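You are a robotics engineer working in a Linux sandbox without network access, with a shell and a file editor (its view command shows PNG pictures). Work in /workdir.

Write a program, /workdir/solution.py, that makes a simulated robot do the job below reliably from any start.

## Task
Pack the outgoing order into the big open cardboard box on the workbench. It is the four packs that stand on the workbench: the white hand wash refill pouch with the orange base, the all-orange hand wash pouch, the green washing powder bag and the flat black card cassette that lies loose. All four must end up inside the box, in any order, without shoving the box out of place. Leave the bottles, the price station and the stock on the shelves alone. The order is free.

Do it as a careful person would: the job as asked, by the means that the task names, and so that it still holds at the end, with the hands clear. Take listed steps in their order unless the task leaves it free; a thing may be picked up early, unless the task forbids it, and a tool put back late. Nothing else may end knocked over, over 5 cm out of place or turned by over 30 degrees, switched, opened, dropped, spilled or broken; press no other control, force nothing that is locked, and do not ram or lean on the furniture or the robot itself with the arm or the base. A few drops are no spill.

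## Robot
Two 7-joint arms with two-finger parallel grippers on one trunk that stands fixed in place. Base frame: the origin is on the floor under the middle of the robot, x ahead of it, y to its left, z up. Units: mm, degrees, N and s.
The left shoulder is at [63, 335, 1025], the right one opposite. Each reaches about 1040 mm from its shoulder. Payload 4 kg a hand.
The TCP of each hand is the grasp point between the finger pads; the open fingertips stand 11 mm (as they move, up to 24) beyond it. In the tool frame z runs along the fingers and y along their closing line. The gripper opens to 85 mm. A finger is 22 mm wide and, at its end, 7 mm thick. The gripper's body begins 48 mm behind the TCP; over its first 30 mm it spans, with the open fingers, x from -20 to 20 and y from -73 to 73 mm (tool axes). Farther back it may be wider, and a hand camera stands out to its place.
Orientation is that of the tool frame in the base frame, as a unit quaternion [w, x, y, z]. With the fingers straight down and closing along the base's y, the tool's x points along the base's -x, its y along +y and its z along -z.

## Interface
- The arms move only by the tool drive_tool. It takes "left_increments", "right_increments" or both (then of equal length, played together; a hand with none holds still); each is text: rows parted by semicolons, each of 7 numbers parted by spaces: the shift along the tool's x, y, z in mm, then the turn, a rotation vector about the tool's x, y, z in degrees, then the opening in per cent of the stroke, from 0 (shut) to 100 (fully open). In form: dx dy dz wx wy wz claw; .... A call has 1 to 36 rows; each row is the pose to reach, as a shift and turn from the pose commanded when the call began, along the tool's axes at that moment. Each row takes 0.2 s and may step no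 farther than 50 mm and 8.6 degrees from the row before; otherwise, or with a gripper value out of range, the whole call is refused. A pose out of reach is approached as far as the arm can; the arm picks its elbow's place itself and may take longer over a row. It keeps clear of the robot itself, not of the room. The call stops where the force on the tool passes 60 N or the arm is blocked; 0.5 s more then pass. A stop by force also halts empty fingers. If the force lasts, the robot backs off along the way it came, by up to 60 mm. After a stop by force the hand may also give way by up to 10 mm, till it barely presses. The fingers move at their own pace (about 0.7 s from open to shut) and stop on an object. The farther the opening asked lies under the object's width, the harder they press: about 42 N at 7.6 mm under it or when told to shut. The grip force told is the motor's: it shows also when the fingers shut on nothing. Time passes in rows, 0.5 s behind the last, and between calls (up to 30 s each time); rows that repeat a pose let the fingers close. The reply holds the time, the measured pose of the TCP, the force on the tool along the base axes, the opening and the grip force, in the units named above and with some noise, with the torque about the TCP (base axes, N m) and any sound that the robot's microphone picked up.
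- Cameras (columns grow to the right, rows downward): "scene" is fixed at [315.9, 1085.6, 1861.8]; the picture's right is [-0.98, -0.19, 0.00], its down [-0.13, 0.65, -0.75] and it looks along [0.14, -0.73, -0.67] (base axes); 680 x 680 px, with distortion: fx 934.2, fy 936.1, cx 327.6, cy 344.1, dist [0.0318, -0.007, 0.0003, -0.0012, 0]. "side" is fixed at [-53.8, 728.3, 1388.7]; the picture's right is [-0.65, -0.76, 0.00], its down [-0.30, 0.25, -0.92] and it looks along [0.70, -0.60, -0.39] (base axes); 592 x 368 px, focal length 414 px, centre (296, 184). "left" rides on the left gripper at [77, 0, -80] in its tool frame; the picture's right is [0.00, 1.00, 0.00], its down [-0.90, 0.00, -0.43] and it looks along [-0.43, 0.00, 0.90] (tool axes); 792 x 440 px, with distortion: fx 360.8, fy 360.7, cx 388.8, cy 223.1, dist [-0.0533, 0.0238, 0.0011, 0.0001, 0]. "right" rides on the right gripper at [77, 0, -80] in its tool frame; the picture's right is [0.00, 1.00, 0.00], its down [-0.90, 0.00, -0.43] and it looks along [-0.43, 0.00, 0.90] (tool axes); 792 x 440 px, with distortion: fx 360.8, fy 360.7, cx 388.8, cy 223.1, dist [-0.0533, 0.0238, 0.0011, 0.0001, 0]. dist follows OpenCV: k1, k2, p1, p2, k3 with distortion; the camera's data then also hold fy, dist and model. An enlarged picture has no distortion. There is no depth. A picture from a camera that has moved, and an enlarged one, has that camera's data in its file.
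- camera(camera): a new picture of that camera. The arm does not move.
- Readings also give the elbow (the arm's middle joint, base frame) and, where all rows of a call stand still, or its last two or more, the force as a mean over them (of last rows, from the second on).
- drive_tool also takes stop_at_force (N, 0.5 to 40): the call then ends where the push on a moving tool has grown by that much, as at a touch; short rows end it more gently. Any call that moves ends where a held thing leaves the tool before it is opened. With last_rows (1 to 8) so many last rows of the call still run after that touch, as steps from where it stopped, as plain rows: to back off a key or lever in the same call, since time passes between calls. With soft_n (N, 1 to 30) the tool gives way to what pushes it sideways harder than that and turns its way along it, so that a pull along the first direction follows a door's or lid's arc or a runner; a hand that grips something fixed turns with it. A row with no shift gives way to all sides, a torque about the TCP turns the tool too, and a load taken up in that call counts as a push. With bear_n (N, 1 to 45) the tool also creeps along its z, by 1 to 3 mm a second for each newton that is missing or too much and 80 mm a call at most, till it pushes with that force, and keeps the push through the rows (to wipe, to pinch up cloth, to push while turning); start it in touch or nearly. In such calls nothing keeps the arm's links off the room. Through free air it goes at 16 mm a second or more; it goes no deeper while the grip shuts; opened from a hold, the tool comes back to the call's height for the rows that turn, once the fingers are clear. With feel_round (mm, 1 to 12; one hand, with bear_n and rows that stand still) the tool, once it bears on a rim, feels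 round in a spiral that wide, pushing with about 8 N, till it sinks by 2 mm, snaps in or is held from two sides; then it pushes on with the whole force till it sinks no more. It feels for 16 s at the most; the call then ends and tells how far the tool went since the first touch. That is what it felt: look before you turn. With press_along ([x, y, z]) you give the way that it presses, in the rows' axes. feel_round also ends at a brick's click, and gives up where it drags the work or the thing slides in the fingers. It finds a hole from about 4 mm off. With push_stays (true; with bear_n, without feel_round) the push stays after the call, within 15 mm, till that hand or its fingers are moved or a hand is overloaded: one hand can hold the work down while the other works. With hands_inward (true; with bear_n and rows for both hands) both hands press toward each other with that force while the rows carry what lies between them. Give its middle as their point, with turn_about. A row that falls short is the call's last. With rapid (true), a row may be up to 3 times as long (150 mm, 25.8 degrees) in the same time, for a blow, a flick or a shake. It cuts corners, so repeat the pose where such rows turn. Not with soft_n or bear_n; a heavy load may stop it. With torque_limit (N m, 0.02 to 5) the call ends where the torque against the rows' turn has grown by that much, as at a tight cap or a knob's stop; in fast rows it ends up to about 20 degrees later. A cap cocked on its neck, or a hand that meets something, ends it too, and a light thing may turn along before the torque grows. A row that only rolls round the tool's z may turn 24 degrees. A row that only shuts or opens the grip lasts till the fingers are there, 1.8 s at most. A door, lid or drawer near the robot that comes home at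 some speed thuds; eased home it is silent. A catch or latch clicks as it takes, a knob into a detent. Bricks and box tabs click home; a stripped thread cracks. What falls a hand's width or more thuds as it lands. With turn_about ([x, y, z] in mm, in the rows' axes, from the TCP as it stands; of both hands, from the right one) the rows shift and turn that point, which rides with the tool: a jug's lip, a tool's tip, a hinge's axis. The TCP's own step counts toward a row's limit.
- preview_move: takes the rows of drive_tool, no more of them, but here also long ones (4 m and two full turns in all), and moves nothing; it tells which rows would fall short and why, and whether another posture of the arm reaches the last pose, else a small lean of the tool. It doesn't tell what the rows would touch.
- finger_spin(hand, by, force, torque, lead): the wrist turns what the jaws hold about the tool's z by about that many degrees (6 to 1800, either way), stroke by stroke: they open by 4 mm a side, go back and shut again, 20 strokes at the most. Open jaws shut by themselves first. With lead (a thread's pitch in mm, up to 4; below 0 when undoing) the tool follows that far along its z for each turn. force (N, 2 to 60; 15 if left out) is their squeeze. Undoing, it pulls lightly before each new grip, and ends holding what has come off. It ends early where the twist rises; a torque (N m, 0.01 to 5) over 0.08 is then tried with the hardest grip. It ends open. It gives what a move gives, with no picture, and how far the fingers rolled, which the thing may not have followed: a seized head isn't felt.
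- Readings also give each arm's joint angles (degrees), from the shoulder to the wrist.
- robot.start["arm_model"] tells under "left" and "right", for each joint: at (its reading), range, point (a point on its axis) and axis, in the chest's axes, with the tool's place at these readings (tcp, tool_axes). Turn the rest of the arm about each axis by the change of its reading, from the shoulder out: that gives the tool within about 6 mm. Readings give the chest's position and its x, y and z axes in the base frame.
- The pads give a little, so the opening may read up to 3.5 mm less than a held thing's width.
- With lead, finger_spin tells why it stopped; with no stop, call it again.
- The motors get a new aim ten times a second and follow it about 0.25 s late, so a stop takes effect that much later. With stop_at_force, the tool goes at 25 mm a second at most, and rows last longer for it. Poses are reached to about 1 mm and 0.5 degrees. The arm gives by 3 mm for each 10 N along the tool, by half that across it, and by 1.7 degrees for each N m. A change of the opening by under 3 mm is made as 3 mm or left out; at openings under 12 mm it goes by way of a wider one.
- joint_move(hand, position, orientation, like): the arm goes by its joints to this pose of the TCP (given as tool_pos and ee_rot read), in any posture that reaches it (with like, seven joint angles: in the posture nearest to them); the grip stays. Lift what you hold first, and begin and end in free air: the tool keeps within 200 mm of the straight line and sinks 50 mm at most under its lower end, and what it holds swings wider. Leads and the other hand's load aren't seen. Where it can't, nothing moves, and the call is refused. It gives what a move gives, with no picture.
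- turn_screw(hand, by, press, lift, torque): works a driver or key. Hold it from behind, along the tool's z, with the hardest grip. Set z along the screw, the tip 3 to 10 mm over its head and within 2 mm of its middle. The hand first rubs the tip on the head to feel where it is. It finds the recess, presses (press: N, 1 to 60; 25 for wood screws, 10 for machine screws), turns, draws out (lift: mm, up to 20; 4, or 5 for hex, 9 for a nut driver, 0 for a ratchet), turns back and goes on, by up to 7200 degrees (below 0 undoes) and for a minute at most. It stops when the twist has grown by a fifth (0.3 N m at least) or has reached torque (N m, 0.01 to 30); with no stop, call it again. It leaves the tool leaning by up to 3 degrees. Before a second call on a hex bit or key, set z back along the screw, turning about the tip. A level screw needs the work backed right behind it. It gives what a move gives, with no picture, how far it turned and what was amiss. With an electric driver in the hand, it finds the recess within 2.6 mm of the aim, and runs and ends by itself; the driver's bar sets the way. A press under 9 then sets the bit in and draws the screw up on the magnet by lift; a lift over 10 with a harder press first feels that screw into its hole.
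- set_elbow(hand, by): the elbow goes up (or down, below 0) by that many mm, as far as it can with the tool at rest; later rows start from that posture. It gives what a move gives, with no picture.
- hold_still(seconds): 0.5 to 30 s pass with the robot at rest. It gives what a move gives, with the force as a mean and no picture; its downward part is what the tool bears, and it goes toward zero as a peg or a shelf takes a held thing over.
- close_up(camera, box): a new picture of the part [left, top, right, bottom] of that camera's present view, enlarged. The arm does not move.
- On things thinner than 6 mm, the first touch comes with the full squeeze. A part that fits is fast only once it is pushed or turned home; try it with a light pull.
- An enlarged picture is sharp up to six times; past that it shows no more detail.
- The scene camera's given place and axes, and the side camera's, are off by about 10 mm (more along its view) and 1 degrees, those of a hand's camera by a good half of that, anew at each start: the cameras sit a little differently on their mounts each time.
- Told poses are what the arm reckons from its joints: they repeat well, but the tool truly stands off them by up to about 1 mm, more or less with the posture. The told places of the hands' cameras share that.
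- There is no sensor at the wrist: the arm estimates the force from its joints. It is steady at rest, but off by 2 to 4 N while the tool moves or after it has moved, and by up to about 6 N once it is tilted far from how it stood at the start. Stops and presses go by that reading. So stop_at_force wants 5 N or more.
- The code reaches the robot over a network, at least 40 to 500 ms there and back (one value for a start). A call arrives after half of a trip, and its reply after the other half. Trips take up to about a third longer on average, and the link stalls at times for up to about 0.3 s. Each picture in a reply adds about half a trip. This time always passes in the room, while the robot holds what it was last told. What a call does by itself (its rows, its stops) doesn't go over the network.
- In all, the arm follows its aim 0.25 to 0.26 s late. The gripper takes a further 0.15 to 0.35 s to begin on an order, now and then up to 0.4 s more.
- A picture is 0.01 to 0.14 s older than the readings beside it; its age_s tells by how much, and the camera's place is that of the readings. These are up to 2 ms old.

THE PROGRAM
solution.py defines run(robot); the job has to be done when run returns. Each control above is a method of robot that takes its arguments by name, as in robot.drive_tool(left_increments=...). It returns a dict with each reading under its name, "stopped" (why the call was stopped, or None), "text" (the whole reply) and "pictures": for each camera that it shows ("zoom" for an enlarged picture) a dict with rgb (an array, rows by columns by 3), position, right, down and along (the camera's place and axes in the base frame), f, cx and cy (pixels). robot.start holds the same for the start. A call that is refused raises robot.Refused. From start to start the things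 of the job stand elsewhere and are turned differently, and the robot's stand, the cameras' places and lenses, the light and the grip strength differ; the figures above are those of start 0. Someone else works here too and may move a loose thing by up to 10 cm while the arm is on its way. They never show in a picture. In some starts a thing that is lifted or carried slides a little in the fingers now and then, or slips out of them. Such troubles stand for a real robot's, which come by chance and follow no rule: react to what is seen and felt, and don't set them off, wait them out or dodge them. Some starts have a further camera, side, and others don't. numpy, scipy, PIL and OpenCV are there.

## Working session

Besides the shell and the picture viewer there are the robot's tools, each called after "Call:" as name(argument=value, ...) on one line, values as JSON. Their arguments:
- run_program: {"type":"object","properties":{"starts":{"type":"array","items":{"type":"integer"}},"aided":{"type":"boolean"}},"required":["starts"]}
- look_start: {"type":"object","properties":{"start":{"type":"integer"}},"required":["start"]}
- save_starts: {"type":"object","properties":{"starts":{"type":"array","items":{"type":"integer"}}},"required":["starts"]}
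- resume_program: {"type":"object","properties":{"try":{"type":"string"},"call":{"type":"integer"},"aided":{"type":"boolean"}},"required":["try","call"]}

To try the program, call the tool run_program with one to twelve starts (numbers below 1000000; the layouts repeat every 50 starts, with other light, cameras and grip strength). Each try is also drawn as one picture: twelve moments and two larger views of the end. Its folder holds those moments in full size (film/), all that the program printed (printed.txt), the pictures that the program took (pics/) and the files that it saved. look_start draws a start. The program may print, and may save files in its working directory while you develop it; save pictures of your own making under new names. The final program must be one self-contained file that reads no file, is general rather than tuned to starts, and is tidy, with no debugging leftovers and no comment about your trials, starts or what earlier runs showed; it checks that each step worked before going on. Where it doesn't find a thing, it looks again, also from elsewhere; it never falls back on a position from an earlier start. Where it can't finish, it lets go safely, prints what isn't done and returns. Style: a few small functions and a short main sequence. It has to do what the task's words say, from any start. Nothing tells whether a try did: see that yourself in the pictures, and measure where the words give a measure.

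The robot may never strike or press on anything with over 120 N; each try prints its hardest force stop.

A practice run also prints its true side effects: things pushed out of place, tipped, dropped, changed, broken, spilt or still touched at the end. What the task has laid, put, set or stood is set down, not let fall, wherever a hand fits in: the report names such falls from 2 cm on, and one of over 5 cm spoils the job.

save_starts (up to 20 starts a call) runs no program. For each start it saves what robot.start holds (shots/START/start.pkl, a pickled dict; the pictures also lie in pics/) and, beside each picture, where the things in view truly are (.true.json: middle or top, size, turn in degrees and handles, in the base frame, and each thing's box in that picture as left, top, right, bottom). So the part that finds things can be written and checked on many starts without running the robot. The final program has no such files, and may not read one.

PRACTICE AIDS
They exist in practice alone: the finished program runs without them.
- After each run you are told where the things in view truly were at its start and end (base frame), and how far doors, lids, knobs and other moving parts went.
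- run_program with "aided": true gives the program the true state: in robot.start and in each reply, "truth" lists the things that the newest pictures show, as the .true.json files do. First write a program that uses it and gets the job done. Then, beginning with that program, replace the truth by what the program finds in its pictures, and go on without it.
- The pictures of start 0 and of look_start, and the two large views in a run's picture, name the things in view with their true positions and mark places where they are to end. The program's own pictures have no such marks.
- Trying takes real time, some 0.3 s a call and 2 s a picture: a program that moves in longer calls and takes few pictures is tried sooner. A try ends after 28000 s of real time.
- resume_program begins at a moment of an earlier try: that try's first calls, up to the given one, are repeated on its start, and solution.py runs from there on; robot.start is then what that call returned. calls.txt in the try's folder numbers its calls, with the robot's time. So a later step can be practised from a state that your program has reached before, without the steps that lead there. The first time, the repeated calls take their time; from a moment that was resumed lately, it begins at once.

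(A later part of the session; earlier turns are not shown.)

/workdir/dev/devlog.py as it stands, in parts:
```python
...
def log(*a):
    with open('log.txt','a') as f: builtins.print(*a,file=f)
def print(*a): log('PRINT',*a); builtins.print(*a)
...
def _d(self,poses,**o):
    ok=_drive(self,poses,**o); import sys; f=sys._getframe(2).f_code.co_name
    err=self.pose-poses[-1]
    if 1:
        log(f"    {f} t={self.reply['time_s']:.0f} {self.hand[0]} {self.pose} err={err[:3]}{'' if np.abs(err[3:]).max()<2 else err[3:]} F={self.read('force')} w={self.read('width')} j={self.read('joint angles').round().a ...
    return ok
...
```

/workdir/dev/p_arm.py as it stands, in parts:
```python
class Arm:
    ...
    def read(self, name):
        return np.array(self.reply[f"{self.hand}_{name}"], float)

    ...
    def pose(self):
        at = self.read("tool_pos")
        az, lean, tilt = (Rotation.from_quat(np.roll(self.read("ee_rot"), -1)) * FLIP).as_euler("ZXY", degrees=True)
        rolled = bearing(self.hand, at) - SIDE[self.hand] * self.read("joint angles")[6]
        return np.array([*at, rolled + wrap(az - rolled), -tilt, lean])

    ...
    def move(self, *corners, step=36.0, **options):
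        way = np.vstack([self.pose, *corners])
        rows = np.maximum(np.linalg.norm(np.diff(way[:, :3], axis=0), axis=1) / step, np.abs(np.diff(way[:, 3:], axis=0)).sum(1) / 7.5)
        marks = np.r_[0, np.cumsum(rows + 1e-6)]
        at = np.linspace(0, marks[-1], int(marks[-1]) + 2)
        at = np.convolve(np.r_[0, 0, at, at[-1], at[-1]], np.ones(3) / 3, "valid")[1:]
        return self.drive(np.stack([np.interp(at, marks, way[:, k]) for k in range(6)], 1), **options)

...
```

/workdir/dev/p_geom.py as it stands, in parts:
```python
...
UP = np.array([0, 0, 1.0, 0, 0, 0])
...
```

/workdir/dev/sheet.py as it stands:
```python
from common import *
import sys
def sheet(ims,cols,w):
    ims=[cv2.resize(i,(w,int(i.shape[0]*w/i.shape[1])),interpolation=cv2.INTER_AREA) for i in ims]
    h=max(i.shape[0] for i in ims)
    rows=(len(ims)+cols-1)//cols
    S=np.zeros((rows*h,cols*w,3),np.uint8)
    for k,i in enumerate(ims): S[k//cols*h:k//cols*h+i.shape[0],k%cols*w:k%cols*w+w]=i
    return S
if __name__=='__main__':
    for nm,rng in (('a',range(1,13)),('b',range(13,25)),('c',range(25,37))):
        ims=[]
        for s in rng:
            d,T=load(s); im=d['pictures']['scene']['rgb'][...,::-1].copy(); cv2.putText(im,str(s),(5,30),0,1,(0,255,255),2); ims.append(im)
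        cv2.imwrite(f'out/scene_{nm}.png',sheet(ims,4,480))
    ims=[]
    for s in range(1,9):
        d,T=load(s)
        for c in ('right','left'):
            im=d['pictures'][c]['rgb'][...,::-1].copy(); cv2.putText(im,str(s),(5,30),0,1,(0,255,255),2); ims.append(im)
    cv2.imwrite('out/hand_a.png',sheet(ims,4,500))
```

Call:
run_program(starts=[2,3,4,5,6,7,8,9], aided=true)

```text
start 2: the program ran to its end; ended at 379 s after 135 calls; force stops 0; side effects: none; picture: runs/031_start2/film.png
truly, at the start (base frame, mm): card cassette middle [599.0, 353.0, 775.0], turned -78.0 degrees; open cardboard box middle [764.0, 55.0, 880.0], turned 12.0 degrees; sandal hand wash pouch middle [770.0, -408.0, 872.0], turned -76.0 degrees; washing powder bag middle [802.0, 382.0, 870.0], turned -2.0 degrees; hand wash refill pouch middle [591.0, -489.0, 872.0], turned -149.0 degrees
truly, at the end (base frame, mm): card cassette middle [843.0, 101.0, 781.0], turned 9.0 degrees; open cardboard box middle [764.0, 54.0, 880.0], turned 12.0 degrees; sandal hand wash pouch middle [822.0, 6.0, 877.0]; washing powder bag middle [649.0, 75.0, 875.0]; hand wash refill pouch middle [664.0, -24.0, 877.0]
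truly, parts that move: price station power key slides from 0 (shut) to 2 (open) mm: -0 at the start, -0 to -0 on the way, -0 at the end; left workbench drawer slides from 0 (shut) to 475 (open) mm: 0 at the start, 0 to 0 on the way, 0 at the end; middle workbench drawer slides from 0 (shut) to 475 (open) mm: 0 at the start, 0 to 0 on the way, 0 at the end; price station lid turns from 0 (shut) to 92 (open) degrees: -0 at the start, -0 to -0 on the way, -0 at the end; price station print key slides from 0 (shut) to 2 (open) mm: -0 at the start, -0 to -0 on the way, -0 at the end; right workbench drawer slides from 0 (shut) to 475 (open) mm: 0 at the start, 0 to 0 on the way, 0 at the end

start 3: the program ran to its end; ended at 345 s after 129 calls; force stops 0; side effects: none; picture: runs/031_start3/film.png
truly, at the start (base frame, mm): card cassette middle [435.0, 428.0, 775.0], turned 97.0 degrees; open cardboard box middle [506.0, 86.0, 880.0], turned 80.0 degrees; sandal hand wash pouch middle [418.0, -382.0, 872.0], turned -173.0 degrees; washing powder bag middle [626.0, 483.0, 870.0], turned 80.0 degrees; hand wash refill pouch middle [724.0, -340.0, 872.0], turned 143.0 degrees
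truly, at the end (base frame, mm): card cassette middle [562.0, 168.0, 781.0], turned 24.0 degrees; open cardboard box middle [506.0, 86.0, 880.0], turned 80.0 degrees; sandal hand wash pouch middle [408.0, -8.0, 878.0]; washing powder bag middle [452.0, 94.0, 875.0]; hand wash refill pouch middle [531.0, -8.0, 877.0]
truly, parts that move: price station power key slides from 0 (shut) to 2 (open) mm: -0 at the start, -0 to -0 on the way, -0 at the end; price station lid turns from 0 (shut) to 92 (open) degrees: -0 at the start, -0 to -0 on the way, -0 at the end; price station print key slides from 0 (shut) to 2 (open) mm: -0 at the start, -0 to -0 on the way, -0 at the end

start 4: the program ran to its end; ended at 506 s after 168 calls; force stops 0; side effects: washing powder bag was let fall 4 cm into its place; picture: runs/031_start4/film.png
truly, at the start (base frame, mm): card cassette middle [522.0, 434.0, 775.0], turned 174.0 degrees; open cardboard box middle [580.0, 140.0, 880.0], turned 179.0 degrees; sandal hand wash pouch middle [449.0, -298.0, 872.0], turned -117.0 degrees; washing powder bag middle [721.0, 436.0, 870.0], turned 180.0 degrees; hand wash refill pouch middle [522.0, -492.0, 872.0], turned -79.0 degrees
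truly, at the end (base frame, mm): card cassette middle [676.0, 175.0, 781.0], turned 139.0 degrees; open cardboard box middle [580.0, 140.0, 880.0], turned 179.0 degrees; sandal hand wash pouch middle [509.0, 212.0, 877.0]; washing powder bag middle [660.0, 148.0, 826.0]; hand wash refill pouch middle [501.0, 98.0, 877.0]
truly, parts that move: price station power key slides from 0 (shut) to 2 (open) mm: -0 at the start, -0 to -0 on the way, -0 at the end; left workbench drawer slides from 0 (shut) to 475 (open) mm: 0 at the start, 0 to 0 on the way, 0 at the end; middle workbench drawer slides from 0 (shut) to 475 (open) mm: 0 at the start, 0 to 0 on the way, 0 at the end; price station lid turns from 0 (shut) to 92 (open) degrees: -0 at the start, -0 to -0 on the way, -0 at the end; price station print key slides from 0 (shut) to 2 (open) mm: -0 at the start, -0 to -0 on the way, -0 at the end; right workbench drawer slides from 0 (shut) to 475 (open) mm: 0 at the start, 0 to 0 on the way, 0 at the end

start 5: the program ran to its end; ended at 189 s after 71 calls; force stops 0; side effects: powder is still touched; picture: runs/031_start5/film.png
truly, at the start (base frame, mm): card cassette middle [446.0, 403.0, 775.0], turned 53.0 degrees; open cardboard box middle [810.0, 41.0, 880.0], turned 145.0 degrees; sandal hand wash pouch middle [481.0, -309.0, 872.0], turned 143.0 degrees; washing powder bag middle [620.0, 498.0, 870.0], turned 95.0 degrees; hand wash refill pouch middle [751.0, -395.0, 872.0], turned 75.0 degrees
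truly, at the end (base frame, mm): card cassette middle [837.0, 94.0, 781.0], turned -7.0 degrees; open cardboard box middle [810.0, 41.0, 880.0], turned 145.0 degrees; sandal hand wash pouch middle [481.0, -309.0, 872.0], turned 143.0 degrees; washing powder bag middle [763.0, 31.0, 873.0]; hand wash refill pouch middle [751.0, -395.0, 872.0], turned 75.0 degrees; small toilet cleaner price card middle [1097.0, 101.0, 801.0], turned -90.0 degrees; bottle cap middle [920.0, 370.0, 942.0], turned -110.0 degrees; disinfectant price card middle [1096.0, -57.0, 1183.0], turned -90.0 degrees; disinfectant bottle middle [920.0, 370.0, 853.0], turned -110.0 degrees
truly, parts that move: price station power key slides from 0 (shut) to 2 (open) mm: -0 at the start, -0 to -0 on the way, -0 at the end

start 6: the program ran to its end; ended at 363 s after 130 calls; force stops 0; side effects: none; picture: runs/031_start6/film.png
truly, at the start (base frame, mm): card cassette middle [456.0, 290.0, 775.0], turned -36.0 degrees; open cardboard box middle [785.0, 60.0, 880.0], turned -114.0 degrees; sandal hand wash pouch middle [427.0, -189.0, 872.0], turned 136.0 degrees; washing powder bag middle [669.0, 506.0, 870.0], turned 159.0 degrees; hand wash refill pouch middle [731.0, -352.0, 872.0], turned 57.0 degrees
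truly, at the end (base frame, mm): card cassette middle [863.0, 123.0, 781.0], turned -8.0 degrees; open cardboard box middle [785.0, 60.0, 880.0], turned -114.0 degrees; sandal hand wash pouch middle [736.0, 110.0, 877.0]; washing powder bag middle [782.0, 18.0, 875.0]; hand wash refill pouch middle [785.0, -72.0, 877.0]
truly, parts that move: price station power key slides from 0 (shut) to 2 (open) mm: -0 at the start, -0 to -0 on the way, -0 at the end; price station lid turns from 0 (shut) to 92 (open) degrees: -0 at the start, -0 to -0 on the way, -0 at the end; price station print key slides from 0 (shut) to 2 (open) mm: -0 at the start, -0 to -0 on the way, -0 at the end

start 7: the program ran to its end; ended at 352 s after 133 calls; force stops 0; side effects: none; picture: runs/031_start7/film.png
truly, at the start (base frame, mm): card cassette middle [458.0, 424.0, 775.0], turned -32.0 degrees; open cardboard box middle [692.0, 102.0, 880.0], turned 35.0 degrees; sandal hand wash pouch middle [434.0, -295.0, 872.0], turned 19.0 degrees; washing powder bag middle [742.0, 537.0, 870.0], turned 176.0 degrees; hand wash refill pouch middle [727.0, -307.0, 872.0], turned 87.0 degrees
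truly, at the end (base frame, mm): card cassette middle [737.0, 181.0, 781.0], turned -1.0 degrees; open cardboard box middle [693.0, 102.0, 880.0], turned 35.0 degrees; sandal hand wash pouch middle [618.0, 5.0, 877.0]; washing powder bag middle [572.0, 98.0, 875.0]; hand wash refill pouch middle [753.0, 77.0, 877.0]
truly, parts that move: price station power key slides from 0 (shut) to 2 (open) mm: -0 at the start, -0 to -0 on the way, -0 at the end; price station lid turns from 0 (shut) to 92 (open) degrees: -0 at the start, -0 to -0 on the way, -0 at the end; price station print key slides from 0 (shut) to 2 (open) mm: -0 at the start, -0 to -0 on the way, -0 at the end

start 8: the program ran to its end; ended at 546 s after 184 calls; force stops 0; side effects: powder was dropped, not set down; washing powder bag was let fall 22 cm into its place; picture: runs/031_start8/film.png
truly, at the start (base frame, mm): card cassette middle [442.0, 297.0, 775.0], turned 110.0 degrees; open cardboard box middle [869.0, 80.0, 880.0], turned -97.0 degrees; sandal hand wash pouch middle [482.0, -403.0, 872.0], turned 117.0 degrees; washing powder bag middle [646.0, 460.0, 870.0], turned -68.0 degrees; hand wash refill pouch middle [577.0, -217.0, 872.0], turned 58.0 degrees
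truly, at the end (base frame, mm): card cassette middle [891.0, 87.0, 781.0], turned 147.0 degrees; open cardboard box middle [869.0, 80.0, 880.0], turned -97.0 degrees; sandal hand wash pouch middle [777.0, 38.0, 880.0]; washing powder bag middle [839.0, 195.0, 871.0]; hand wash refill pouch middle [803.0, -19.0, 877.0]
truly, parts that move: price station power key slides from 0 (shut) to 2 (open) mm: -0 at the start, -0 to -0 on the way, -0 at the end; left workbench drawer slides from 0 (shut) to 475 (open) mm: 0 at the start, 0 to 0 on the way, 0 at the end; middle workbench drawer slides from 0 (shut) to 475 (open) mm: 0 at the start, 0 to 0 on the way, 0 at the end; price station lid turns from 0 (shut) to 92 (open) degrees: -0 at the start, -0 to -0 on the way, -0 at the end; price station print key slides from 0 (shut) to 2 (open) mm: -0 at the start, -0 to -0 on the way, -0 at the end; right workbench drawer slides from 0 (shut) to 475 (open) mm: 0 at the start, 0 to 0 on the way, 0 at the end
Not done: the green pack is not in the box.

start 9: the program ran to its end; ended at 335 s after 126 calls; force stops 0; side effects: none; picture: runs/031_start9/film.png
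truly, at the start (base frame, mm): card cassette middle [444.0, 230.0, 775.0], turned 91.0 degrees; open cardboard box middle [841.0, 26.0, 880.0], turned -163.0 degrees; sandal hand wash pouch middle [549.0, -535.0, 872.0], turned 150.0 degrees; washing powder bag middle [733.0, 340.0, 870.0], turned 170.0 degrees; hand wash refill pouch middle [693.0, -318.0, 872.0], turned -70.0 degrees
truly, at the end (base frame, mm): card cassette middle [871.0, 61.0, 781.0], turned 179.0 degrees; open cardboard box middle [841.0, 26.0, 880.0], turned -163.0 degrees; sandal hand wash pouch middle [747.0, -71.0, 877.0]; washing powder bag middle [708.0, 59.0, 875.0]; hand wash refill pouch middle [887.0, -34.0, 877.0]
truly, parts that move: price station power key slides from 0 (shut) to 2 (open) mm: -0 at the start, -0 to -0 on the way, -0 at the end; price station lid turns from 0 (shut) to 92 (open) degrees: -0 at the start, -0 to -0 on the way, -0 at the end; price station print key slides from 0 (shut) to 2 (open) mm: -0 at the start, -0 to -0 on the way, -0 at the end
```

```bash
cd /workdir/dev; python sm.py 031; cat > sh.sh <<'E'
# usage: sh.sh run start from to  (robot seconds)
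python - "$@" <<'P'
import sys,re
r,s,a,b=sys.argv[1:5]; t=0
for l in open(f'/workdir/runs/{r}_start{s}/log.txt'):
    m=re.search(r' t=(\d+)',l)
    if m: t=int(m[1])
    if int(a)<=t<=int(b):
        l=re.sub(r'j=\[[^\]]*\] ','',l); l=re.sub(r'err=\[([^\]]*)\]',lambda m:m[0] if max(abs(float(v)) for v in m[1].split())>2.5 else '',l)
        l=re.sub(r'\((left|right) hand\): the force on the tool changed.*','F',l)
        print(re.sub(r' +',' ',l.rstrip())[:190])
P
E
sh sh.sh 031 5 130 200
```

```text
031_start2 T c3.4 c3.7 c3.3 TAKE cassette✗ c3.4 c3.8 c3.3 ✓ g1.6 ✓ o2.3 ✓ w1.8 ✓ sw68 c:2.8/1,2.7/1,3.5/2,3.6/2 g:0.8/2,0.9/2,1.0/4 o:0.9/46,1.0/41 w:0.5/9
031_start3 T c3.6 c4.1 c2.8 ✓ g1.4 ✓ w1.7 STOP@let_got=247 ✓ o2.4 ✓ sw19 c:3.2/2,3.0/2,3.7/2,3.7/3 g:0.9/1,0.9/0,0.9/0 w:2.0/4,1.9/4 o:1.6/73
031_start4 T c3.7 c2.8 c2.4 ✓ g2.7 STOP@let_got=189 STOP@let_got=206 STOP@let_got=215 ✓ w1.9 STOP@carryt=281(slip) CARRY white✗ T S:white0.70[3.0, -1.0, nan] w2.1 ✓ o2.6 ✓ sw27 c:3.3/2,0.8/76,0.7/74,0.8/73 g:0.8/82,0.8/25,0.8/15 w:0.8/3,0.8/3 o:1.1/2
 take t=138 l [ 619.6 497.7 1028. 95.3 34.2 -2.7] F=[ 3.5 2. -2. ] w=60.4 sw=1
 take t=142 l [619.7 497.7 954.1 94.8 33.7 -2.6] F=[ 1.3 0.4 -1.4] w=60.4 sw=0
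 take t=144 l [619.8 497.9 954.1 94.8 33.8 -2.5] F=[1.8 1.4 0.2] w=1.6 sw=0
TAKE green -> True
 carry t=148 l [ 614.9 496.5 1223.6 95.1 34.5 -5.7] F=[ 0.1 1.7 -10. ] w=1.9 sw=-0
 carry t=153 l [ 745.7 16.8 1222.8 -2.8 35.1 -15.3] F=[ 1.7 1. -11.6] w=1.9 sw=26
 lower t=164 l [759.5 12. 987.4 -2.6 34.6 -15.3] err=[-0.8 -0.3 36.7] F=[ 0.8 2.3 -4.7] w=1.2 sw=18 STOP row 33 F
LOWER green -> True
 let_go t=168 l [758.7 13.6 985. -2.6 34.6 -15.3] F=[ 1.6 0.5 -5.6] w=44.9 sw=18
 let_go t=169 l [761.7 12.1 977.9 -2.7 34.7 -15.1] err=[ 2. -1. 3.1] F=[1. 0.9 3. ] w=44.9 sw=18
 let_go t=170 l [759.3 13. 979.9 -2.7 34.6 -15.1] err=[-0.4 -0.1 -2.9] F=[ 0.9 1.3 -0.6] w=44.9 sw=17
 let_go t=173 l [759.8 13.5 985.2 -2.5 34.2 -15.4] err=[ 0.1 0.4 -41.6] F=[ 1.2 1.8 -6.6] w=44.9 sw=18 STOP row 5 F
 let_go t=176 l [760.6 14.1 969.7 -2.7 35. -15. ] err=[ 0.9 1. 10.9] F=[0. 1.9 7. ] w=45.6 sw=17
 let_go t=178 l [758.9 12.2 977.5 4.4 30.2 -15. ] err=[-0.8 -0.9 -9.3] F=[2. 1.2 1. ] w=44.9 sw=16
 let_go t=179 l [758.7 13.3 984.2 7.6 45.6 -15.7] err=[-1. 0.2 -2.6] F=[ 1.9 0.6 -5.2] w=44.9 sw=-2
 let_go t=182 l [760.9 12.5 986.9 -11. 22.4 -15.1] F=[-0.1 1.4 -9.8] w=44.9 sw=32
 let_go t=183 l [758.7 13.6 983.5 -2.3 34.1 -14.8] F=[ 0. 2.9 -5.5] w=44.9 sw=19
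 let_go t=186 l [760.4 13.8 991.8 -2.4 34.4 -15.3] err=[ 0.7 0.7 -35. ] F=[ 1. 2.3 -7.9] w=44.9 sw=19 STOP row 5 F
CRASH Traceback (most recent call last):
 File "solution.py", line 820, in run
 try: _run(robot)
 ~~~~^^^^^^^
 File "solution.py", line 753, in run
 job.work(robot.start)
 ~~~~~~~~^^^^^^^^^^^^^
 File "solution.py", line 738, in work
 self.carry(arm, pack)
 ~~~~~~~~~~^^^^^^^^^^^
 File "solution.py", line 806, in g
 r=f(self,*a,**k)
 File "solution.py", line 696, in carry
 if not self.let_go(arm, pack):
 ~~~~~~~~~~~^^^^^^^^^^^
 File "solution.py", line 806, in g
 r=f(self,*a,**k)
 File "solution.py", line 678, in let_go
 arm.move(here - (28 if attempt else 12) * UP, step=6, stop_at_force=12)
 ~~~~~~~~^^^^^^^^^^^^^^^^^^^^^^^^^^^^^^^^^^^^^^^^^^^^^^^^^^^^^^^^^^^^^^^
 File "solution.py", line 533, in move
 return self.drive(np.stack([np.interp(at, marks, way[:, k]) for k in range(6)], 1), **options)
 ~~~~~~~~~~^^^^^^^^^^^^^^^^^^^^^^^^^^^^^^^^^^^^^^^^^^^^^^^^^^^^^^^^^^^^^^^^^^^^^^^^^^^^^
 File "solution.py", line 792, in _d
 log(f" {f} t={self.reply['time_s']:.0f} {self.hand[0]} {self.pose} err={err[:3]}{'' if np.abs(err[3:]).max()<2 else err[3:]} F={self.read('force')} w={self.read('width')} j={self.read('join
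 ~~~~~~~~~~~~~~~~~~~~~^^^^^^^
TypeError: 'NoneType' object is not subscriptable

END [('box', array([808.2, 37.1, 145.1])), ('green', array([620.5, 497.6, 94.9])), ('white', array([ 755.3, -393.1, 73.3])), ('orange', array([ 481.1, -308.3, 140.7])), ('cassette', array([8Traceback (most recent call last):
  File "/workdir/dev/sm.py", line 10, in <module>
    if m: maxsw=max(maxsw,abs(float(m[1])))
                              ~~~~~^^^^^^
ValueError: could not convert string to float: '{swivel(self):.0f}'
```

```bash
cd /workdir/dev; sed -i "s/'STOP '+self.reply\['stopped'\]\[11:70\]/'STOP '+(self.reply['stopped'] or '           short')[11:70]/" devlog.py; sed -i "s/m=re.search(r'sw=(\\\\S+)',l)/m=re.search(r'sw=(-?\\\\d+)',l)/" sm.py; python sm.py 031 | tail -n +4 | grep -v "File\|Trace\|Type"; echo; sh sh.sh 031 4 150 235;  echo; sh sh.sh 031 8 130 260
```

```text
031_start6 T S:orange0.67[-1.0, 1.0, -2.0] c4.0 c3.4 TAKE cassette✗ c3.9 c3.8 c2.6 ✓ g3.5 ✓ w1.5 ✓ o2.7 ✓ sw23 c:3.2/3,3.3/3,3.6/2,3.5/3 g:1.4/5,1.2/5,1.1/3 w:1.2/5,1.1/7 o:1.8/73
031_start7 T c4.1 c3.1 TAKE cassette✗ c4.0 c3.4 c2.4 ✓ g2.1 ✓ w1.4 ✓ o2.3 ✓ sw17 c:3.7/0,3.6/1,3.4/1,3.4/2 g:1.0/2,0.9/2,0.8/3 w:1.1/2,1.1/2 o:1.7/74
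031_start8 T S:orange0.53[4.0, -2.0, -4.0] T S:orange0.76[2.0, -2.0, -2.0] P3.7/5s c3.9 c3.2 c2.2 TAKE cassette✗ P4.8/12s c3.9 c3.3 c2.6 short@carryt=215[-1.0, 3.0, -8.0] ✓ P3.6/3s g2.5 LOWER green✗ CARRY green✗ T S:green0.50[544.0, 46.0, nan] S:orange0.47[3.0, -2.0, -3.0] w1.8 ✓ T S:green0.43[481.0, -128.0, nan] P4.9/2s o2.7 ✓ T S:green0.46[509.0, -130.0, nan] PRINT Not done: the green pack is not in the box. sw31 c:3.2/1,3.1/3,2.8/2 w:1.2/4,1.4/5 o:0.8/12
031_start9 T P2.6/2s c3.7 c3.4 c2.6 ✓ g2.2 ✓ w2.2 ✓ o2.9 ✓ sw31 c:3.2/1,3.3/1,3.0/3,3.0/3 g:0.6/14,1.1/6,1.1/5 w:1.0/2,1.0/2 o:1.1/79

 take t=150 l [ 720.2 440.8 1024.2 -0.7 23.5 -1.1] F=[-1.5 -0.8 -0.7] w=60.4 sw=1
 take t=154 l [719.5 439. 950.7 -0.2 23.5 -1.1] F=[0.7 0.6 1.3] w=60.4 sw=1
 take t=156 l [720.6 439.6 950.3 -0.3 23.8 -1.1] F=[-0.4 0.7 0.5] w=1.9 sw=1
TAKE green -> True
 carry t=160 l [ 712.3 438. 1220. -0.1 23.8 -1.3] F=[ 0. 0.5 -9.9] w=1.9 sw=2
 carry t=165 l [ 613.5 92.2 1219.6 -37.3 23.4 0.6] F=[ 0.4 0.8 -9.9] w=1.9 sw=6
 lower t=178 l [629.3 86.4 961. -37.7 24.1 0.6] err=[ 1.3 0.2 14. ] F=[ 0.5 1. -4. ] w=1.9 sw=6 STOP row 36 F
LOWER green -> True
 let_go t=182 l [629.4 85.8 960.3 -37.3 23.7 0.6] F=[ 0.9 0.4 -3.6] w=44.9 sw=6
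 let_go t=184 l [628.5 85.4 953.2 -37.5 24. 0.4] err=[-0.1 -0.8 3.6] F=[1.3 0. 4.1] w=45.1 sw=6
 let_go t=185 l [628.1 86.7 955.3 -37.8 23.7 0.5] F=[ 0.9 -0.3 1.4] w=44.9 sw=6
 let_go t=189 l [627.5 87.4 966.8 -37.7 23.2 0.4] err=[ -1.1 1.2 -34.8] F=[ 0.1 0.7 -0.7] w=44.9 sw=6 STOP row 6 F
 let_go t=193 l [629.9 85.8 936.4 -37.7 23.7 0.2] err=[ 1.3 -0.4 2.8] F=[-0.9 -0.4 3.8] w=48.0 sw=7
 let_go t=196 l [628.7 87.2 957.5 -36.5 18.6 0.9] err=[ 0.1 1. -4.1] F=[0.2 0.9 0. ] w=44.9 sw=5
 let_go t=198 l [627.7 85.5 962.5 -29.4 9.1 0. ] F=[ 1.5 0.9 -0.9] w=44.9 sw=3
 let_go t=200 l [629. 86.4 961. -32.1 31.7 0.4] F=[ 0.6 1.1 -2.8] w=44.9 sw=5
 let_go t=202 l [629.4 86.7 958. -37.7 24.1 0.8] F=[-1.2 2.6 1.7] w=45.1 sw=7
 let_go t=206 l [628.3 85.8 964.4 -37.7 23.8 0.3] err=[ -0.3 -0.4 -37.2] F=[ 0.5 0.8 -5. ] w=44.9 sw=7 STOP row 5 F
 let_go t=210 l [630.3 88.1 938.5 -37.5 24.2 0.8] err=[1.7 1.9 4.9] F=[0.3 3.8 5.3] w=45.6 sw=7
 let_go t=211 l [627. 85. 953.2 -37.7 23.1 0.3] err=[-1.6 -1.2 -4.4] F=[ 0.6 1.5 -3. ] w=45.1 sw=7
 let_go t=215 l [627.6 84.6 966.8 -37.7 23.1 -0.3] err=[ -1. -1.6 -34.8] F=[ 0. -0.6 -5.2] w=44.9 sw=7 STOP row 6 F
 let_go t=219 l [628.7 86.6 937.5 -37.7 23.8 0.3] err=[0.1 0.4 3.9] F=[-1. 1.3 3. ] w=45.1 sw=7
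 let_go t=221 l [628. 86.1 958.5 -42.8 37.8 0.8] err=[-0.6 -0.1 -3.1] F=[-0.1 1.1 -3. ] w=44.9 sw=15
 let_go t=225 l [629.1 87.4 961.8 -30.1 13.2 0.3] F=[0. 0.6 0.7] w=44.9 sw=4
 let_go t=228 l [628. 85.5 961.5 -43. 5.3 0.5] F=[-0.6 2.6 1.4] w=45.1 sw=6
 let_go t=230 l [629. 86.6 958.1 -37.7 23.7 0. ] F=[-0.4 2.3 -0.9] w=45.1 sw=7
 let_go t=234 l [ 628.7 85.3 1001.5 -37.7 23.8 0.4] F=[ 0.7 0.7 -1.1] w=44.9 sw=6
LET_GO green -> True

 take t=138 l [441.5 293.1 859.1 -69.3 21.6 -0.2] F=[ 0.4 -1.5 1. ] w=85.2 sw=6
 take t=140 l [443.1 292.8 858.2 -69.4 21.6 -0.2] F=[-0.4 -0.4 2.1] w=85.2 sw=6
 loc v18 cassette n=1 [441.1 297.9 110.4] s=3.23 was [440.9 296.8 110.8] err [1.1 0.5 0.4] z775
 take t=143 l [442.2 293.9 810.4 -69.3 22.1 -0.1] F=[ 1. -1.4 -0.8] w=85.2 sw=9
 loc v19 cassette n=1 [417.8 248.6 119.8] s=2.25 was [441.1 297.9 110.4] err [2. 0.2 0.8] z775
TAKE cassette -> False
 work t=144 l [442.5 293.9 810.7 -69.3 22.1 0. ] F=[ 0.9 -1.5 -0.8] w=85.2 sw=9
 rise t=147 l [ 441.9 293.7 1084.8 -69.3 22.1 0. ] F=[-0.1 -2.3 1.6] w=85.2 sw=2
 work t=148 l [ 442.1 293.5 1084.9 -69.4 22.1 0. ] F=[ 0.4 -2.7 2.2] w=85.2 sw=2
PLAN 4.8 12s ['cassette', 'green', 'white', 'orange'] [ 23. 16. 4. 24. -5. -0. -3. -34. -15. 18. 7. -10. 17. 13.]
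 travel t=164 l [ 409.8 264. 1114.5 -30.1 10.1 -3.7] sw=0
 loc v20 cassette n=1 [417.5 246.7 119.3] s=3.88 was [417.8 248.6 119.8] err [0.4 1.4 0.3] z775
 travel t=167 l [ 434.3 223.8 1085.2 -60.6 15.7 -0.3] sw=0
 take t=178 l [429.1 225.6 858.8 -61. 16.1 -0.3] F=[ 0.5 -2. -0.1] w=85.2 sw=3
 take t=179 l [429.5 225.7 859.3 -60.9 16. 0.2] F=[ 0.2 -2.9 0.9] w=85.2 sw=3
 loc v21 cassette n=1 [417.5 247. 119.5] s=3.28 was [417.5 246.7 119.3] err [0.7 1.4 0.5] z775
 take t=182 l [428.7 226.2 809.4 -60.5 15.9 0.1] F=[-0.9 -2.4 0.9] w=85.2 sw=6
 loc v22 cassette n=1 [417.4 246.7 119.6] s=2.56 was [417.5 247. 119.5] err [0.6 1.5 0.6] z775
 take t=184 l [429.1 226. 808.7 -60.5 15.8 0.2] F=[-0.6 -2.5 0.2] w=85.2 sw=6
 take t=186 l [429.6 225.9 783.9 -60.3 15.6 -0.3] F=[ 1.1 -1.4 1.5] w=85.2 sw=8
 take t=187 l [429.7 226. 784.2 -60.2 15.7 -0.2] F=[-0.4 -2.2 5.4] w=74.0 sw=8
TAKE cassette -> True
 carry t=191 l [ 433.4 224.1 1053.6 -60.5 15.9 -0.1] F=[-1.2 -1.8 -1. ] w=74.0 sw=0
 carry t=196 l [ 890.2 80.6 1087.7 -31.7 45.3 3.4] F=[-0.2 -0.6 -0.4] w=74.0 sw=-5
 lower t=210 l [906.8 73.9 805.7 -32.1 33.7 0.5] err=[ 1. -0.7 4.3] F=[ 2.1 -1.4 8.3] w=74.0 sw=-4
LOWER cassette -> True
 let_go t=213 l [905.9 73.9 805.1 -32.2 33.4 0.5] F=[-0.6 -1.1 2. ] w=85.2 sw=-4
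LET_GO cassette -> True
 carry t=215 l [ 887.8 82.4 1080.4 -31.4 45.7 3. ] err=[-1.3 2.7 -8. ] F=[ 0. -0.3 0.3] w=85.2 sw=-2
CARRY cassette -> True
 work t=216 l [ 887.7 82.4 1080.3 -31.4 45.8 3. ] F=[ 0. -0.3 0.4] w=85.2 sw=-2
 work t=217 l [ 887.8 82.4 1080.3 -31.4 45.7 2.9] F=[ 0.1 -0.3 0.3] w=85.2 sw=-3
 travel t=219 l [ 785.7 150.3 1223.2 -17.7 37.5 -6.6] sw=2
 travel t=222 l [ 776. 66. 1211.2 -17.5 37.9 7.8] sw=0
 loc v24 box n=2 [870.2 83.7 83.3] s=1.32 was [872.8 81.7 82.9] err [ 3.8 -0.8 0.3] z880
 loc v24 cassette IN n=2 [890.4 84.2 147.7] s=3.23 was [888.7 85.3 -32. ] err [-0.8 0.5 -0.3] z781
PLAN 3.6 3s ['green', 'white', 'orange'] [-17. 42. 1. -2. 1. 4. 103. 37. 30. -4. 38. 20. -1. 2.]
 travel t=229 l [ 653.4 470.7 1105.3 14.6 1.8 -3. ] sw=1
 loc v25 green n=1 [642.3 458. 112.3] s=2.55 was [643.6 458.8 112. ] err [-0.5 4.2 0.3] z870
 travel t=234 l [ 639.3 456.7 1231.1 -67.7 42.7 5.1] sw=8
 take t=243 l [ 641.6 456.8 1034.7 -67.7 42.2 1.3] F=[-1.2 -1.7 1.9] w=60.5 sw=2
 take t=247 l [642. 458.3 959.9 -67.7 42.2 1.3] F=[ 0.4 -0.7 3. ] w=60.5 sw=3
 take t=249 l [642.2 458.4 959.5 -67.7 42.2 1.3] F=[ 0.3 -0.7 3.4] w=1.6 sw=3
TAKE green -> True
 carry t=253 l [ 638.9 456.1 1231.1 -67.8 42.5 4.9] F=[-0.9 0.6 -8. ] w=1.6 sw=6
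 carry t=258 l [ 844.3 199.8 1230.8 20.2 39.3 -20. ] F=[ 0.1 -0.4 -9.4] w=1.6 sw=-22
 lower t=260 l [ 843.7 199.3 1231.3 20. 39.7 -20.3] err=[ 1.7 0.9 253.9] F=[-0.5 -1.4 1.7] w=0.0 sw=-21 STOP row 1 (left hand): the held thing left the tool; the comman
LOWER green -> False
CARRY green -> False
```

View /workdir/runs/031_start5/film.png

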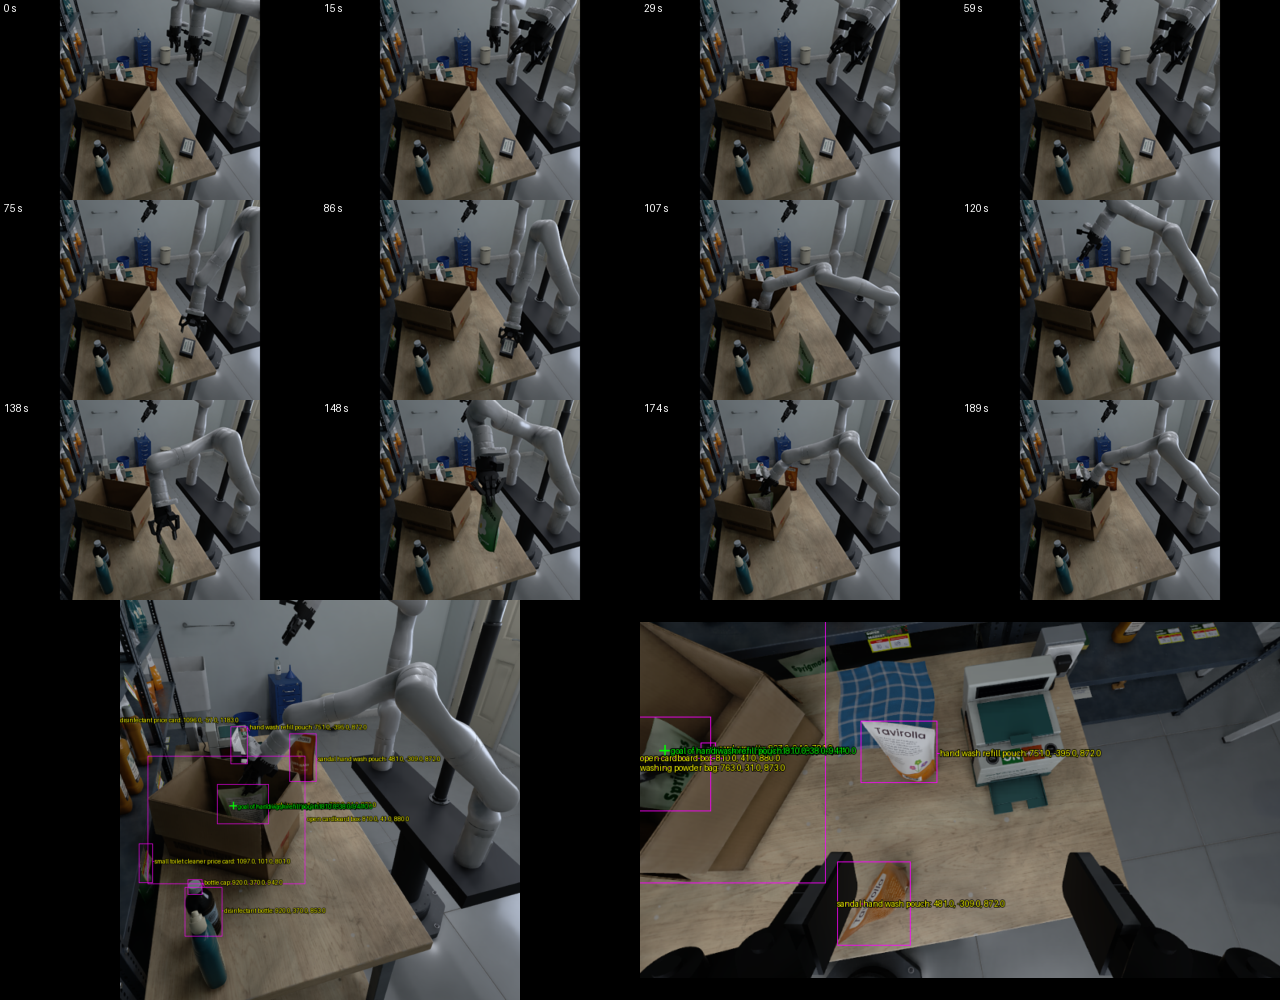

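```bash
cd /workdir/dev; ls; ls ../runs | awk -F_ '{print $1}' | uniq -c | tr '\n' ' '; sed -n 60,72p ../runs/031_start8/calls.txt; grep -n "" ../runs/031_start8/calls.txt | awk '$2>240 && $2<262'; awk '$2>135 && $2<175' ../runs/031_start5/calls.txt
```

```text
build.sh
common.py
devhooks.py
devlog.py
e1.py
e2.py
e3.py
e4.py
e5.py
e6.py
e7.py
e8.py
ld.py
lib0.py
mont.py
old_arm.py
old_geom.py
old_plan.py
out
p_arm.py
p_geom.py
p_main.py
p_plan.py
p_see.py
sh.sh
sheet.py
sm.py
summ.sh
t_cal.py
t_col.py
t_dbg.py
t_ik.py
t_near.py
t_plan.py
t_rim.py
t_see.py
t_snag.py
t_wall.py
v1.py
v2.py
v3.py
      1 003       1 004       1 005       2 006      12 007       3 008       1 009       1 010      12 011       1 012       1 013       1 014       1 015       1 016       1 017       1 018       1 019      12 020       1 021      12 022       2 023       1 024      10 025       1 026       1 027       1 028       1 029       2 030       8 031 60 195.9 s drive_tool
61 197.1 s hold_still
62 209.2 s drive_tool
63 210.5 s drive_tool
64 212.6 s drive_tool
65 215.3 s drive_tool
66 216.2 s drive_tool
67 217.1 s drive_tool
68 219.3 s joint_move
69 219.5 s camera
70 221.6 s joint_move
71 221.8 s camera
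72 228.6 s joint_move
75:75 243.1 s drive_tool
76:76 247.1 s drive_tool
77:77 249.1 s drive_tool
78:78 253.1 s drive_tool
79:79 258.2 s drive_tool
80:80 259.4 s hold_still
81:81 260.2 s drive_tool
82:82 261.5 s hold_still
49 138.0 s drive_tool
50 141.8 s drive_tool
51 144.4 s drive_tool
52 147.7 s drive_tool
53 152.7 s drive_tool
54 153.8 s hold_still
55 164.4 s drive_tool
56 165.6 s hold_still
57 167.9 s drive_tool
58 169.3 s drive_tool
59 170.4 s drive_tool
60 171.6 s hold_still
61 173.1 s drive_tool
62 174.2 s hold_still
```

```bash
cd /workdir/dev; cat > x1.py <<'E'
def run(robot):
    np.set_printoptions(precision=1,suppress=True)
    arm=Arm(robot,'left'); arm.gap=0
    def rep(tag):
        r=robot.camera(camera='left'); arm.reply=r
        t=[t for t in r['truth'] if t['name']=='washing powder bag']
        print(tag,r['time_s'],arm.pose,np.array(t[0]['centre'])-arm.pose[:3] if t else None,arm.read('width'),arm.read('gripper_force'))
    rep('start')
    p=arm.pose
    arm.move(p+80*UP,step=25); rep('up')
    for k in range(12):
        robot.hold_still(seconds=1.5); rep('hold')
E
cat p_geom.py p_see.py p_plan.py p_arm.py x1.py > ../solution.py
```

```text
(no output)
```

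Call:
resume_program(try="031_start8", call=77, aided=true)

```text
start 8: the program crashed; ended at 249 s after 1 calls; force stops 0; side effects: powder is still touched; picture: runs/032_start8/film.png
truly, at the start (base frame, mm): card cassette middle [442.0, 297.0, 775.0], turned 110.0 degrees; open cardboard box middle [869.0, 80.0, 880.0], turned -97.0 degrees; sandal hand wash pouch middle [482.0, -403.0, 872.0], turned 117.0 degrees; washing powder bag middle [646.0, 460.0, 870.0], turned -68.0 degrees; hand wash refill pouch middle [577.0, -217.0, 872.0], turned 58.0 degrees
truly, at the end (base frame, mm): card cassette middle [890.0, 85.0, 781.0], turned 148.0 degrees; open cardboard box middle [869.0, 80.0, 880.0], turned -97.0 degrees; sandal hand wash pouch middle [482.0, -403.0, 872.0], turned 117.0 degrees; washing powder bag middle [644.0, 458.0, 869.0]; hand wash refill pouch middle [577.0, -217.0, 872.0], turned 58.0 degrees; bottle cap middle [909.0, 486.0, 970.0], turned -80.0 degrees; bottle cap middle [920.0, 370.0, 942.0], turned -110.0 degrees; toilet cleaner bottle middle [910.0, 480.0, 861.0], turned -80.0 degrees; disinfectant bottle middle [920.0, 370.0, 853.0], turned -110.0 degrees; left workbench drawer middle [582.0, 275.0, 638.0], slid to 0.0 (shut 0.0, open 475.0)
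truly, parts that move: price station power key slides from 0 (shut) to 2 (open) mm: -0 at the start, -0 to -0 on the way, -0 at the end; left workbench drawer slides from 0 (shut) to 475 (open) mm: 0 at the start, 0 to 0 on the way, 0 at the end; middle workbench drawer slides from 0 (shut) to 475 (open) mm: 0 at the start, 0 to 0 on the way, 0 at the end
Traceback (most recent call last):
  File "solution.py", line 570, in run
    rep('start')
    ~~~^^^^^^^^^
  File "solution.py", line 569, in rep
    print(tag,r['time_s'],arm.pose,np.array(t[0]['centre'])-arm.pose[:3] if t else None,arm.read('width'),arm.read('gripper_force'))
              ~^^^^^^^^^^
KeyError: 'time_s'
```

```bash
cd /workdir/dev; sed -i "s/; arm.reply=r//; s/r\['time_s'\]/arm.reply['time_s']/" x1.py; cat p_geom.py p_see.py p_plan.py p_arm.py x1.py > ../solution.py
```

```text
(no output)
```

Call:
resume_program(try="031_start8", call=77, aided=true)

```text
start 8: the program ran to its end; ended at 281 s after 27 calls; force stops 0; side effects: powder is still touched; picture: runs/033_start8/film.png
truly, at the start (base frame, mm): card cassette middle [442.0, 297.0, 775.0], turned 110.0 degrees; open cardboard box middle [869.0, 80.0, 880.0], turned -97.0 degrees; sandal hand wash pouch middle [482.0, -403.0, 872.0], turned 117.0 degrees; washing powder bag middle [646.0, 460.0, 870.0], turned -68.0 degrees; hand wash refill pouch middle [577.0, -217.0, 872.0], turned 58.0 degrees
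truly, at the end (base frame, mm): card cassette middle [890.0, 85.0, 781.0], turned 148.0 degrees; open cardboard box middle [869.0, 80.0, 880.0], turned -97.0 degrees; sandal hand wash pouch middle [482.0, -403.0, 872.0], turned 117.0 degrees; washing powder bag middle [642.0, 456.0, 934.0]; hand wash refill pouch middle [577.0, -217.0, 872.0], turned 58.0 degrees; bottle cap middle [920.0, 370.0, 942.0], turned -110.0 degrees; toilet cleaner bottle middle [910.0, 480.0, 861.0], turned -80.0 degrees; disinfectant bottle middle [920.0, 370.0, 853.0], turned -110.0 degrees; left workbench drawer middle [582.0, 275.0, 638.0], slid to 0.0 (shut 0.0, open 475.0)
truly, parts that move: left workbench drawer slides from 0 (shut) to 475 (open) mm: 0 at the start, 0 to 0 on the way, 0 at the end
start 249.1 [642.2 458.4 959.4 -67.7  42.2   1.3] [  1.8  -0.4 -90.4] 1.6 26.1
up 251.4 [ 642.5  458.  1039.9  -67.7   42.3    1.4] [ -5.5   4.  -96.9] 1.6 26.3
hold 251.4 [ 642.5  458.  1039.9  -67.7   42.3    1.4] [   0.5   -1.  -102.9] 1.6 26.3
hold 251.4 [ 642.5  458.  1039.9  -67.7   42.3    1.4] [  -1.5    3.  -103.9] 1.6 26.3
hold 251.4 [ 642.5  458.  1039.9  -67.7   42.3    1.4] [  -2.5    5.  -105.9] 1.6 26.3
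hold 251.4 [ 642.5  458.  1039.9  -67.7   42.3    1.4] [  -2.5    6.  -105.9] 1.6 26.3
hold 251.4 [ 642.5  458.  1039.9  -67.7   42.3    1.4] [  -1.5    1.  -105.9] 1.6 26.3
hold 251.4 [ 642.5  458.  1039.9  -67.7   42.3    1.4] [  -2.5    3.  -107.9] 1.6 26.3
hold 251.4 [ 642.5  458.  1039.9  -67.7   42.3    1.4] [  -0.5   -1.  -104.9] 1.6 26.3
hold 251.4 [ 642.5  458.  1039.9  -67.7   42.3    1.4] [  -1.5    0.  -105.9] 1.6 26.3
hold 251.4 [ 642.5  458.  1039.9  -67.7   42.3    1.4] [  -0.5   -2.  -105.9] 1.6 26.3
hold 251.4 [ 642.5  458.  1039.9  -67.7   42.3    1.4] [   0.5   -3.  -104.9] 1.6 26.3
hold 251.4 [ 642.5  458.  1039.9  -67.7   42.3    1.4] [  -0.5   -2.  -105.9] 1.6 26.3
hold 251.4 [ 642.5  458.  1039.9  -67.7   42.3    1.4] [  -0.5   -2.  -105.9] 1.6 26.3
```

```bash
cd /workdir/dev; cat > x1.py <<'E'
def run(robot):
    np.set_printoptions(precision=1,suppress=True)
    arm=Arm(robot,'left'); arm.gap=0
    def rep(tag):
        r=robot.camera(camera='left')
        t=[t for t in r['truth'] if t['name']=='washing powder bag']
        print(tag,arm.reply['time_s'],arm.pose,np.array(t[0]['centre'])-arm.pose[:3] if t else None,arm.read('width'),arm.read('gripper_force'))
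    rep('start')
    for k in range(3):
        arm.reply=robot.hold_still(seconds=.5); rep('hold')
E
cat p_geom.py p_see.py p_plan.py p_arm.py x1.py > ../solution.py
```

```text
(no output)
```

Call:
resume_program(try="031_start8", call=78, aided=true)

```text
start 8: the program ran to its end; ended at 258 s after 7 calls; force stops 0; side effects: powder is still touched; picture: runs/034_start8/film.png
truly, at the start (base frame, mm): card cassette middle [442.0, 297.0, 775.0], turned 110.0 degrees; open cardboard box middle [869.0, 80.0, 880.0], turned -97.0 degrees; sandal hand wash pouch middle [482.0, -403.0, 872.0], turned 117.0 degrees; washing powder bag middle [646.0, 460.0, 870.0], turned -68.0 degrees; hand wash refill pouch middle [577.0, -217.0, 872.0], turned 58.0 degrees
truly, at the end (base frame, mm): card cassette middle [890.0, 85.0, 781.0], turned 148.0 degrees; open cardboard box middle [869.0, 80.0, 880.0], turned -97.0 degrees; sandal hand wash pouch middle [482.0, -403.0, 872.0], turned 117.0 degrees; washing powder bag middle [646.0, 441.0, 1117.0]; hand wash refill pouch middle [577.0, -217.0, 872.0], turned 58.0 degrees; bottle cap middle [909.0, 486.0, 970.0], turned -80.0 degrees; bottle cap middle [920.0, 370.0, 942.0], turned -110.0 degrees
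truly, parts that move: left workbench drawer slides from 0 (shut) to 475 (open) mm: 0 at the start, 0 to 0 on the way, 0 at the end
start 253.1 [ 638.9  456.2 1231.2  -67.8   42.5    4.9] [   0.1   -1.2 -100.2] 1.6 26.4
hold 254.5 [ 639.2  456.6 1230.8  -67.9   42.4    4.6] [   4.8   -6.6 -105.8] 1.6 26.3
hold 255.9 [ 639.2  456.1 1231.3  -67.8   42.4    4.7] [   4.8   -9.1 -112.3] 1.6 26.8
hold 257.3 [ 639.1  456.4 1230.9  -67.8   42.2    4.7] [   6.9  -14.4 -113.9] 2.0 26.9
```

Call:
resume_program(try="031_start8", call=79, aided=true)

```text
start 8: the program ran to its end; ended at 263 s after 7 calls; force stops 0; side effects: powder was dropped, not set down; washing powder bag was let fall 22 cm into its place; picture: runs/035_start8/film.png
truly, at the start (base frame, mm): card cassette middle [442.0, 297.0, 775.0], turned 110.0 degrees; open cardboard box middle [869.0, 80.0, 880.0], turned -97.0 degrees; sandal hand wash pouch middle [482.0, -403.0, 872.0], turned 117.0 degrees; washing powder bag middle [646.0, 460.0, 870.0], turned -68.0 degrees; hand wash refill pouch middle [577.0, -217.0, 872.0], turned 58.0 degrees
truly, at the end (base frame, mm): card cassette middle [890.0, 85.0, 781.0], turned 148.0 degrees; open cardboard box middle [869.0, 80.0, 880.0], turned -97.0 degrees; sandal hand wash pouch middle [482.0, -403.0, 872.0], turned 117.0 degrees; washing powder bag middle [839.0, 194.0, 871.0]; hand wash refill pouch middle [577.0, -217.0, 872.0], turned 58.0 degrees; floor cleaner price card middle [1097.0, 253.0, 1183.0], turned -90.0 degrees; floor cleaner bottle middle [1144.0, 235.0, 1340.0], turned -82.0 degrees; bottle cap middle [920.0, 370.0, 942.0], turned -110.0 degrees; disinfectant price card middle [1096.0, -57.0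, 1183.0], turned -90.0 degrees; disinfectant bottle middle [1172.0, 26.0, 1313.0], turned -102.0 degrees; bottle cap middle [1144.0, 235.0, 1465.0], turned -82.0 degrees; bottle cap middle [909.0, 486.0, 970.0], turned -80.0 degrees; floor cleaner bottle middle [1230.0, 241.0, 1340.0], turned -60.0 degrees; bottle cap middle [1172.0, 26.0, 1402.0], turned -102.0 degrees; bottle cap middle [1208.0, 223.0, 1026.0], turned -84.0 degrees; disinfectant bottle middle [920.0, 370.0, 853.0], turned -110.0 degrees
truly, parts that move: left workbench drawer slides from 0 (shut) to 475 (open) mm: 0 at the start, 0 to 0 on the way, 0 at the end
start 258.2 [ 844.5  199.8 1230.6   20.2   39.3  -20. ] [   3.5   -5.8 -108.6] 1.6 25.4
hold 259.5 [ 843.6  200.5 1234.1   20.    40.1  -20.4] [  -2.6   -9.5 -362.1] 0.0 26.0
hold 260.9 [ 843.3  199.4 1232.8   20.    39.7  -20.3] [  -4.3   -5.4 -361.8] 0.0 26.3
hold 262.5 [ 843.3  199.4 1232.8   20.    39.7  -20.3] [  -4.3   -5.4 -361.8] 0.0 25.5
```

```bash
cd /workdir/dev; cat mont.py; ls ../runs/033_start8/pics ../runs/034_start8/pics ../runs/035_start8/pics | grep -v json | head -40
```

```text
import sys,cv2
from sheet import sheet
out,cols,w=sys.argv[1],int(sys.argv[2]),int(sys.argv[3])
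ims=[]
for f in sys.argv[4:]:
    im=cv2.imread(f); cv2.putText(im,'/'.join(f.split('/')[-3:]).replace('/pics','').replace('/film',''),(5,22),0,0.7,(0,255,255),2); ims.append(im)
cv2.imwrite(out,sheet(ims,cols,w))
../runs/033_start8/pics:
101_left.png
103_left.png
105_left.png
107_left.png
109_left.png
112_left.png
114_left.png
116_left.png
118_left.png
120_left.png
122_left.png
125_left.png
127_left.png
129_left.png

../runs/034_start8/pics:
102_left.png
104_left.png
106_left.png
108_left.png

../runs/035_start8/pics:
103_left.png
105_left.png
108_left.png
110_left.png
```

```bash
cd /workdir/dev; R=../runs; python mont.py out/m.png 2 700 $R/033_start8/pics/101_left.png $R/033_start8/pics/129_left.png $R/034_start8/pics/102_left.png $R/034_start8/pics/108_left.png $R/035_start8/pics/103_left.png $R/035_start8/pics/105_left.png
```

```text
(no output)
```

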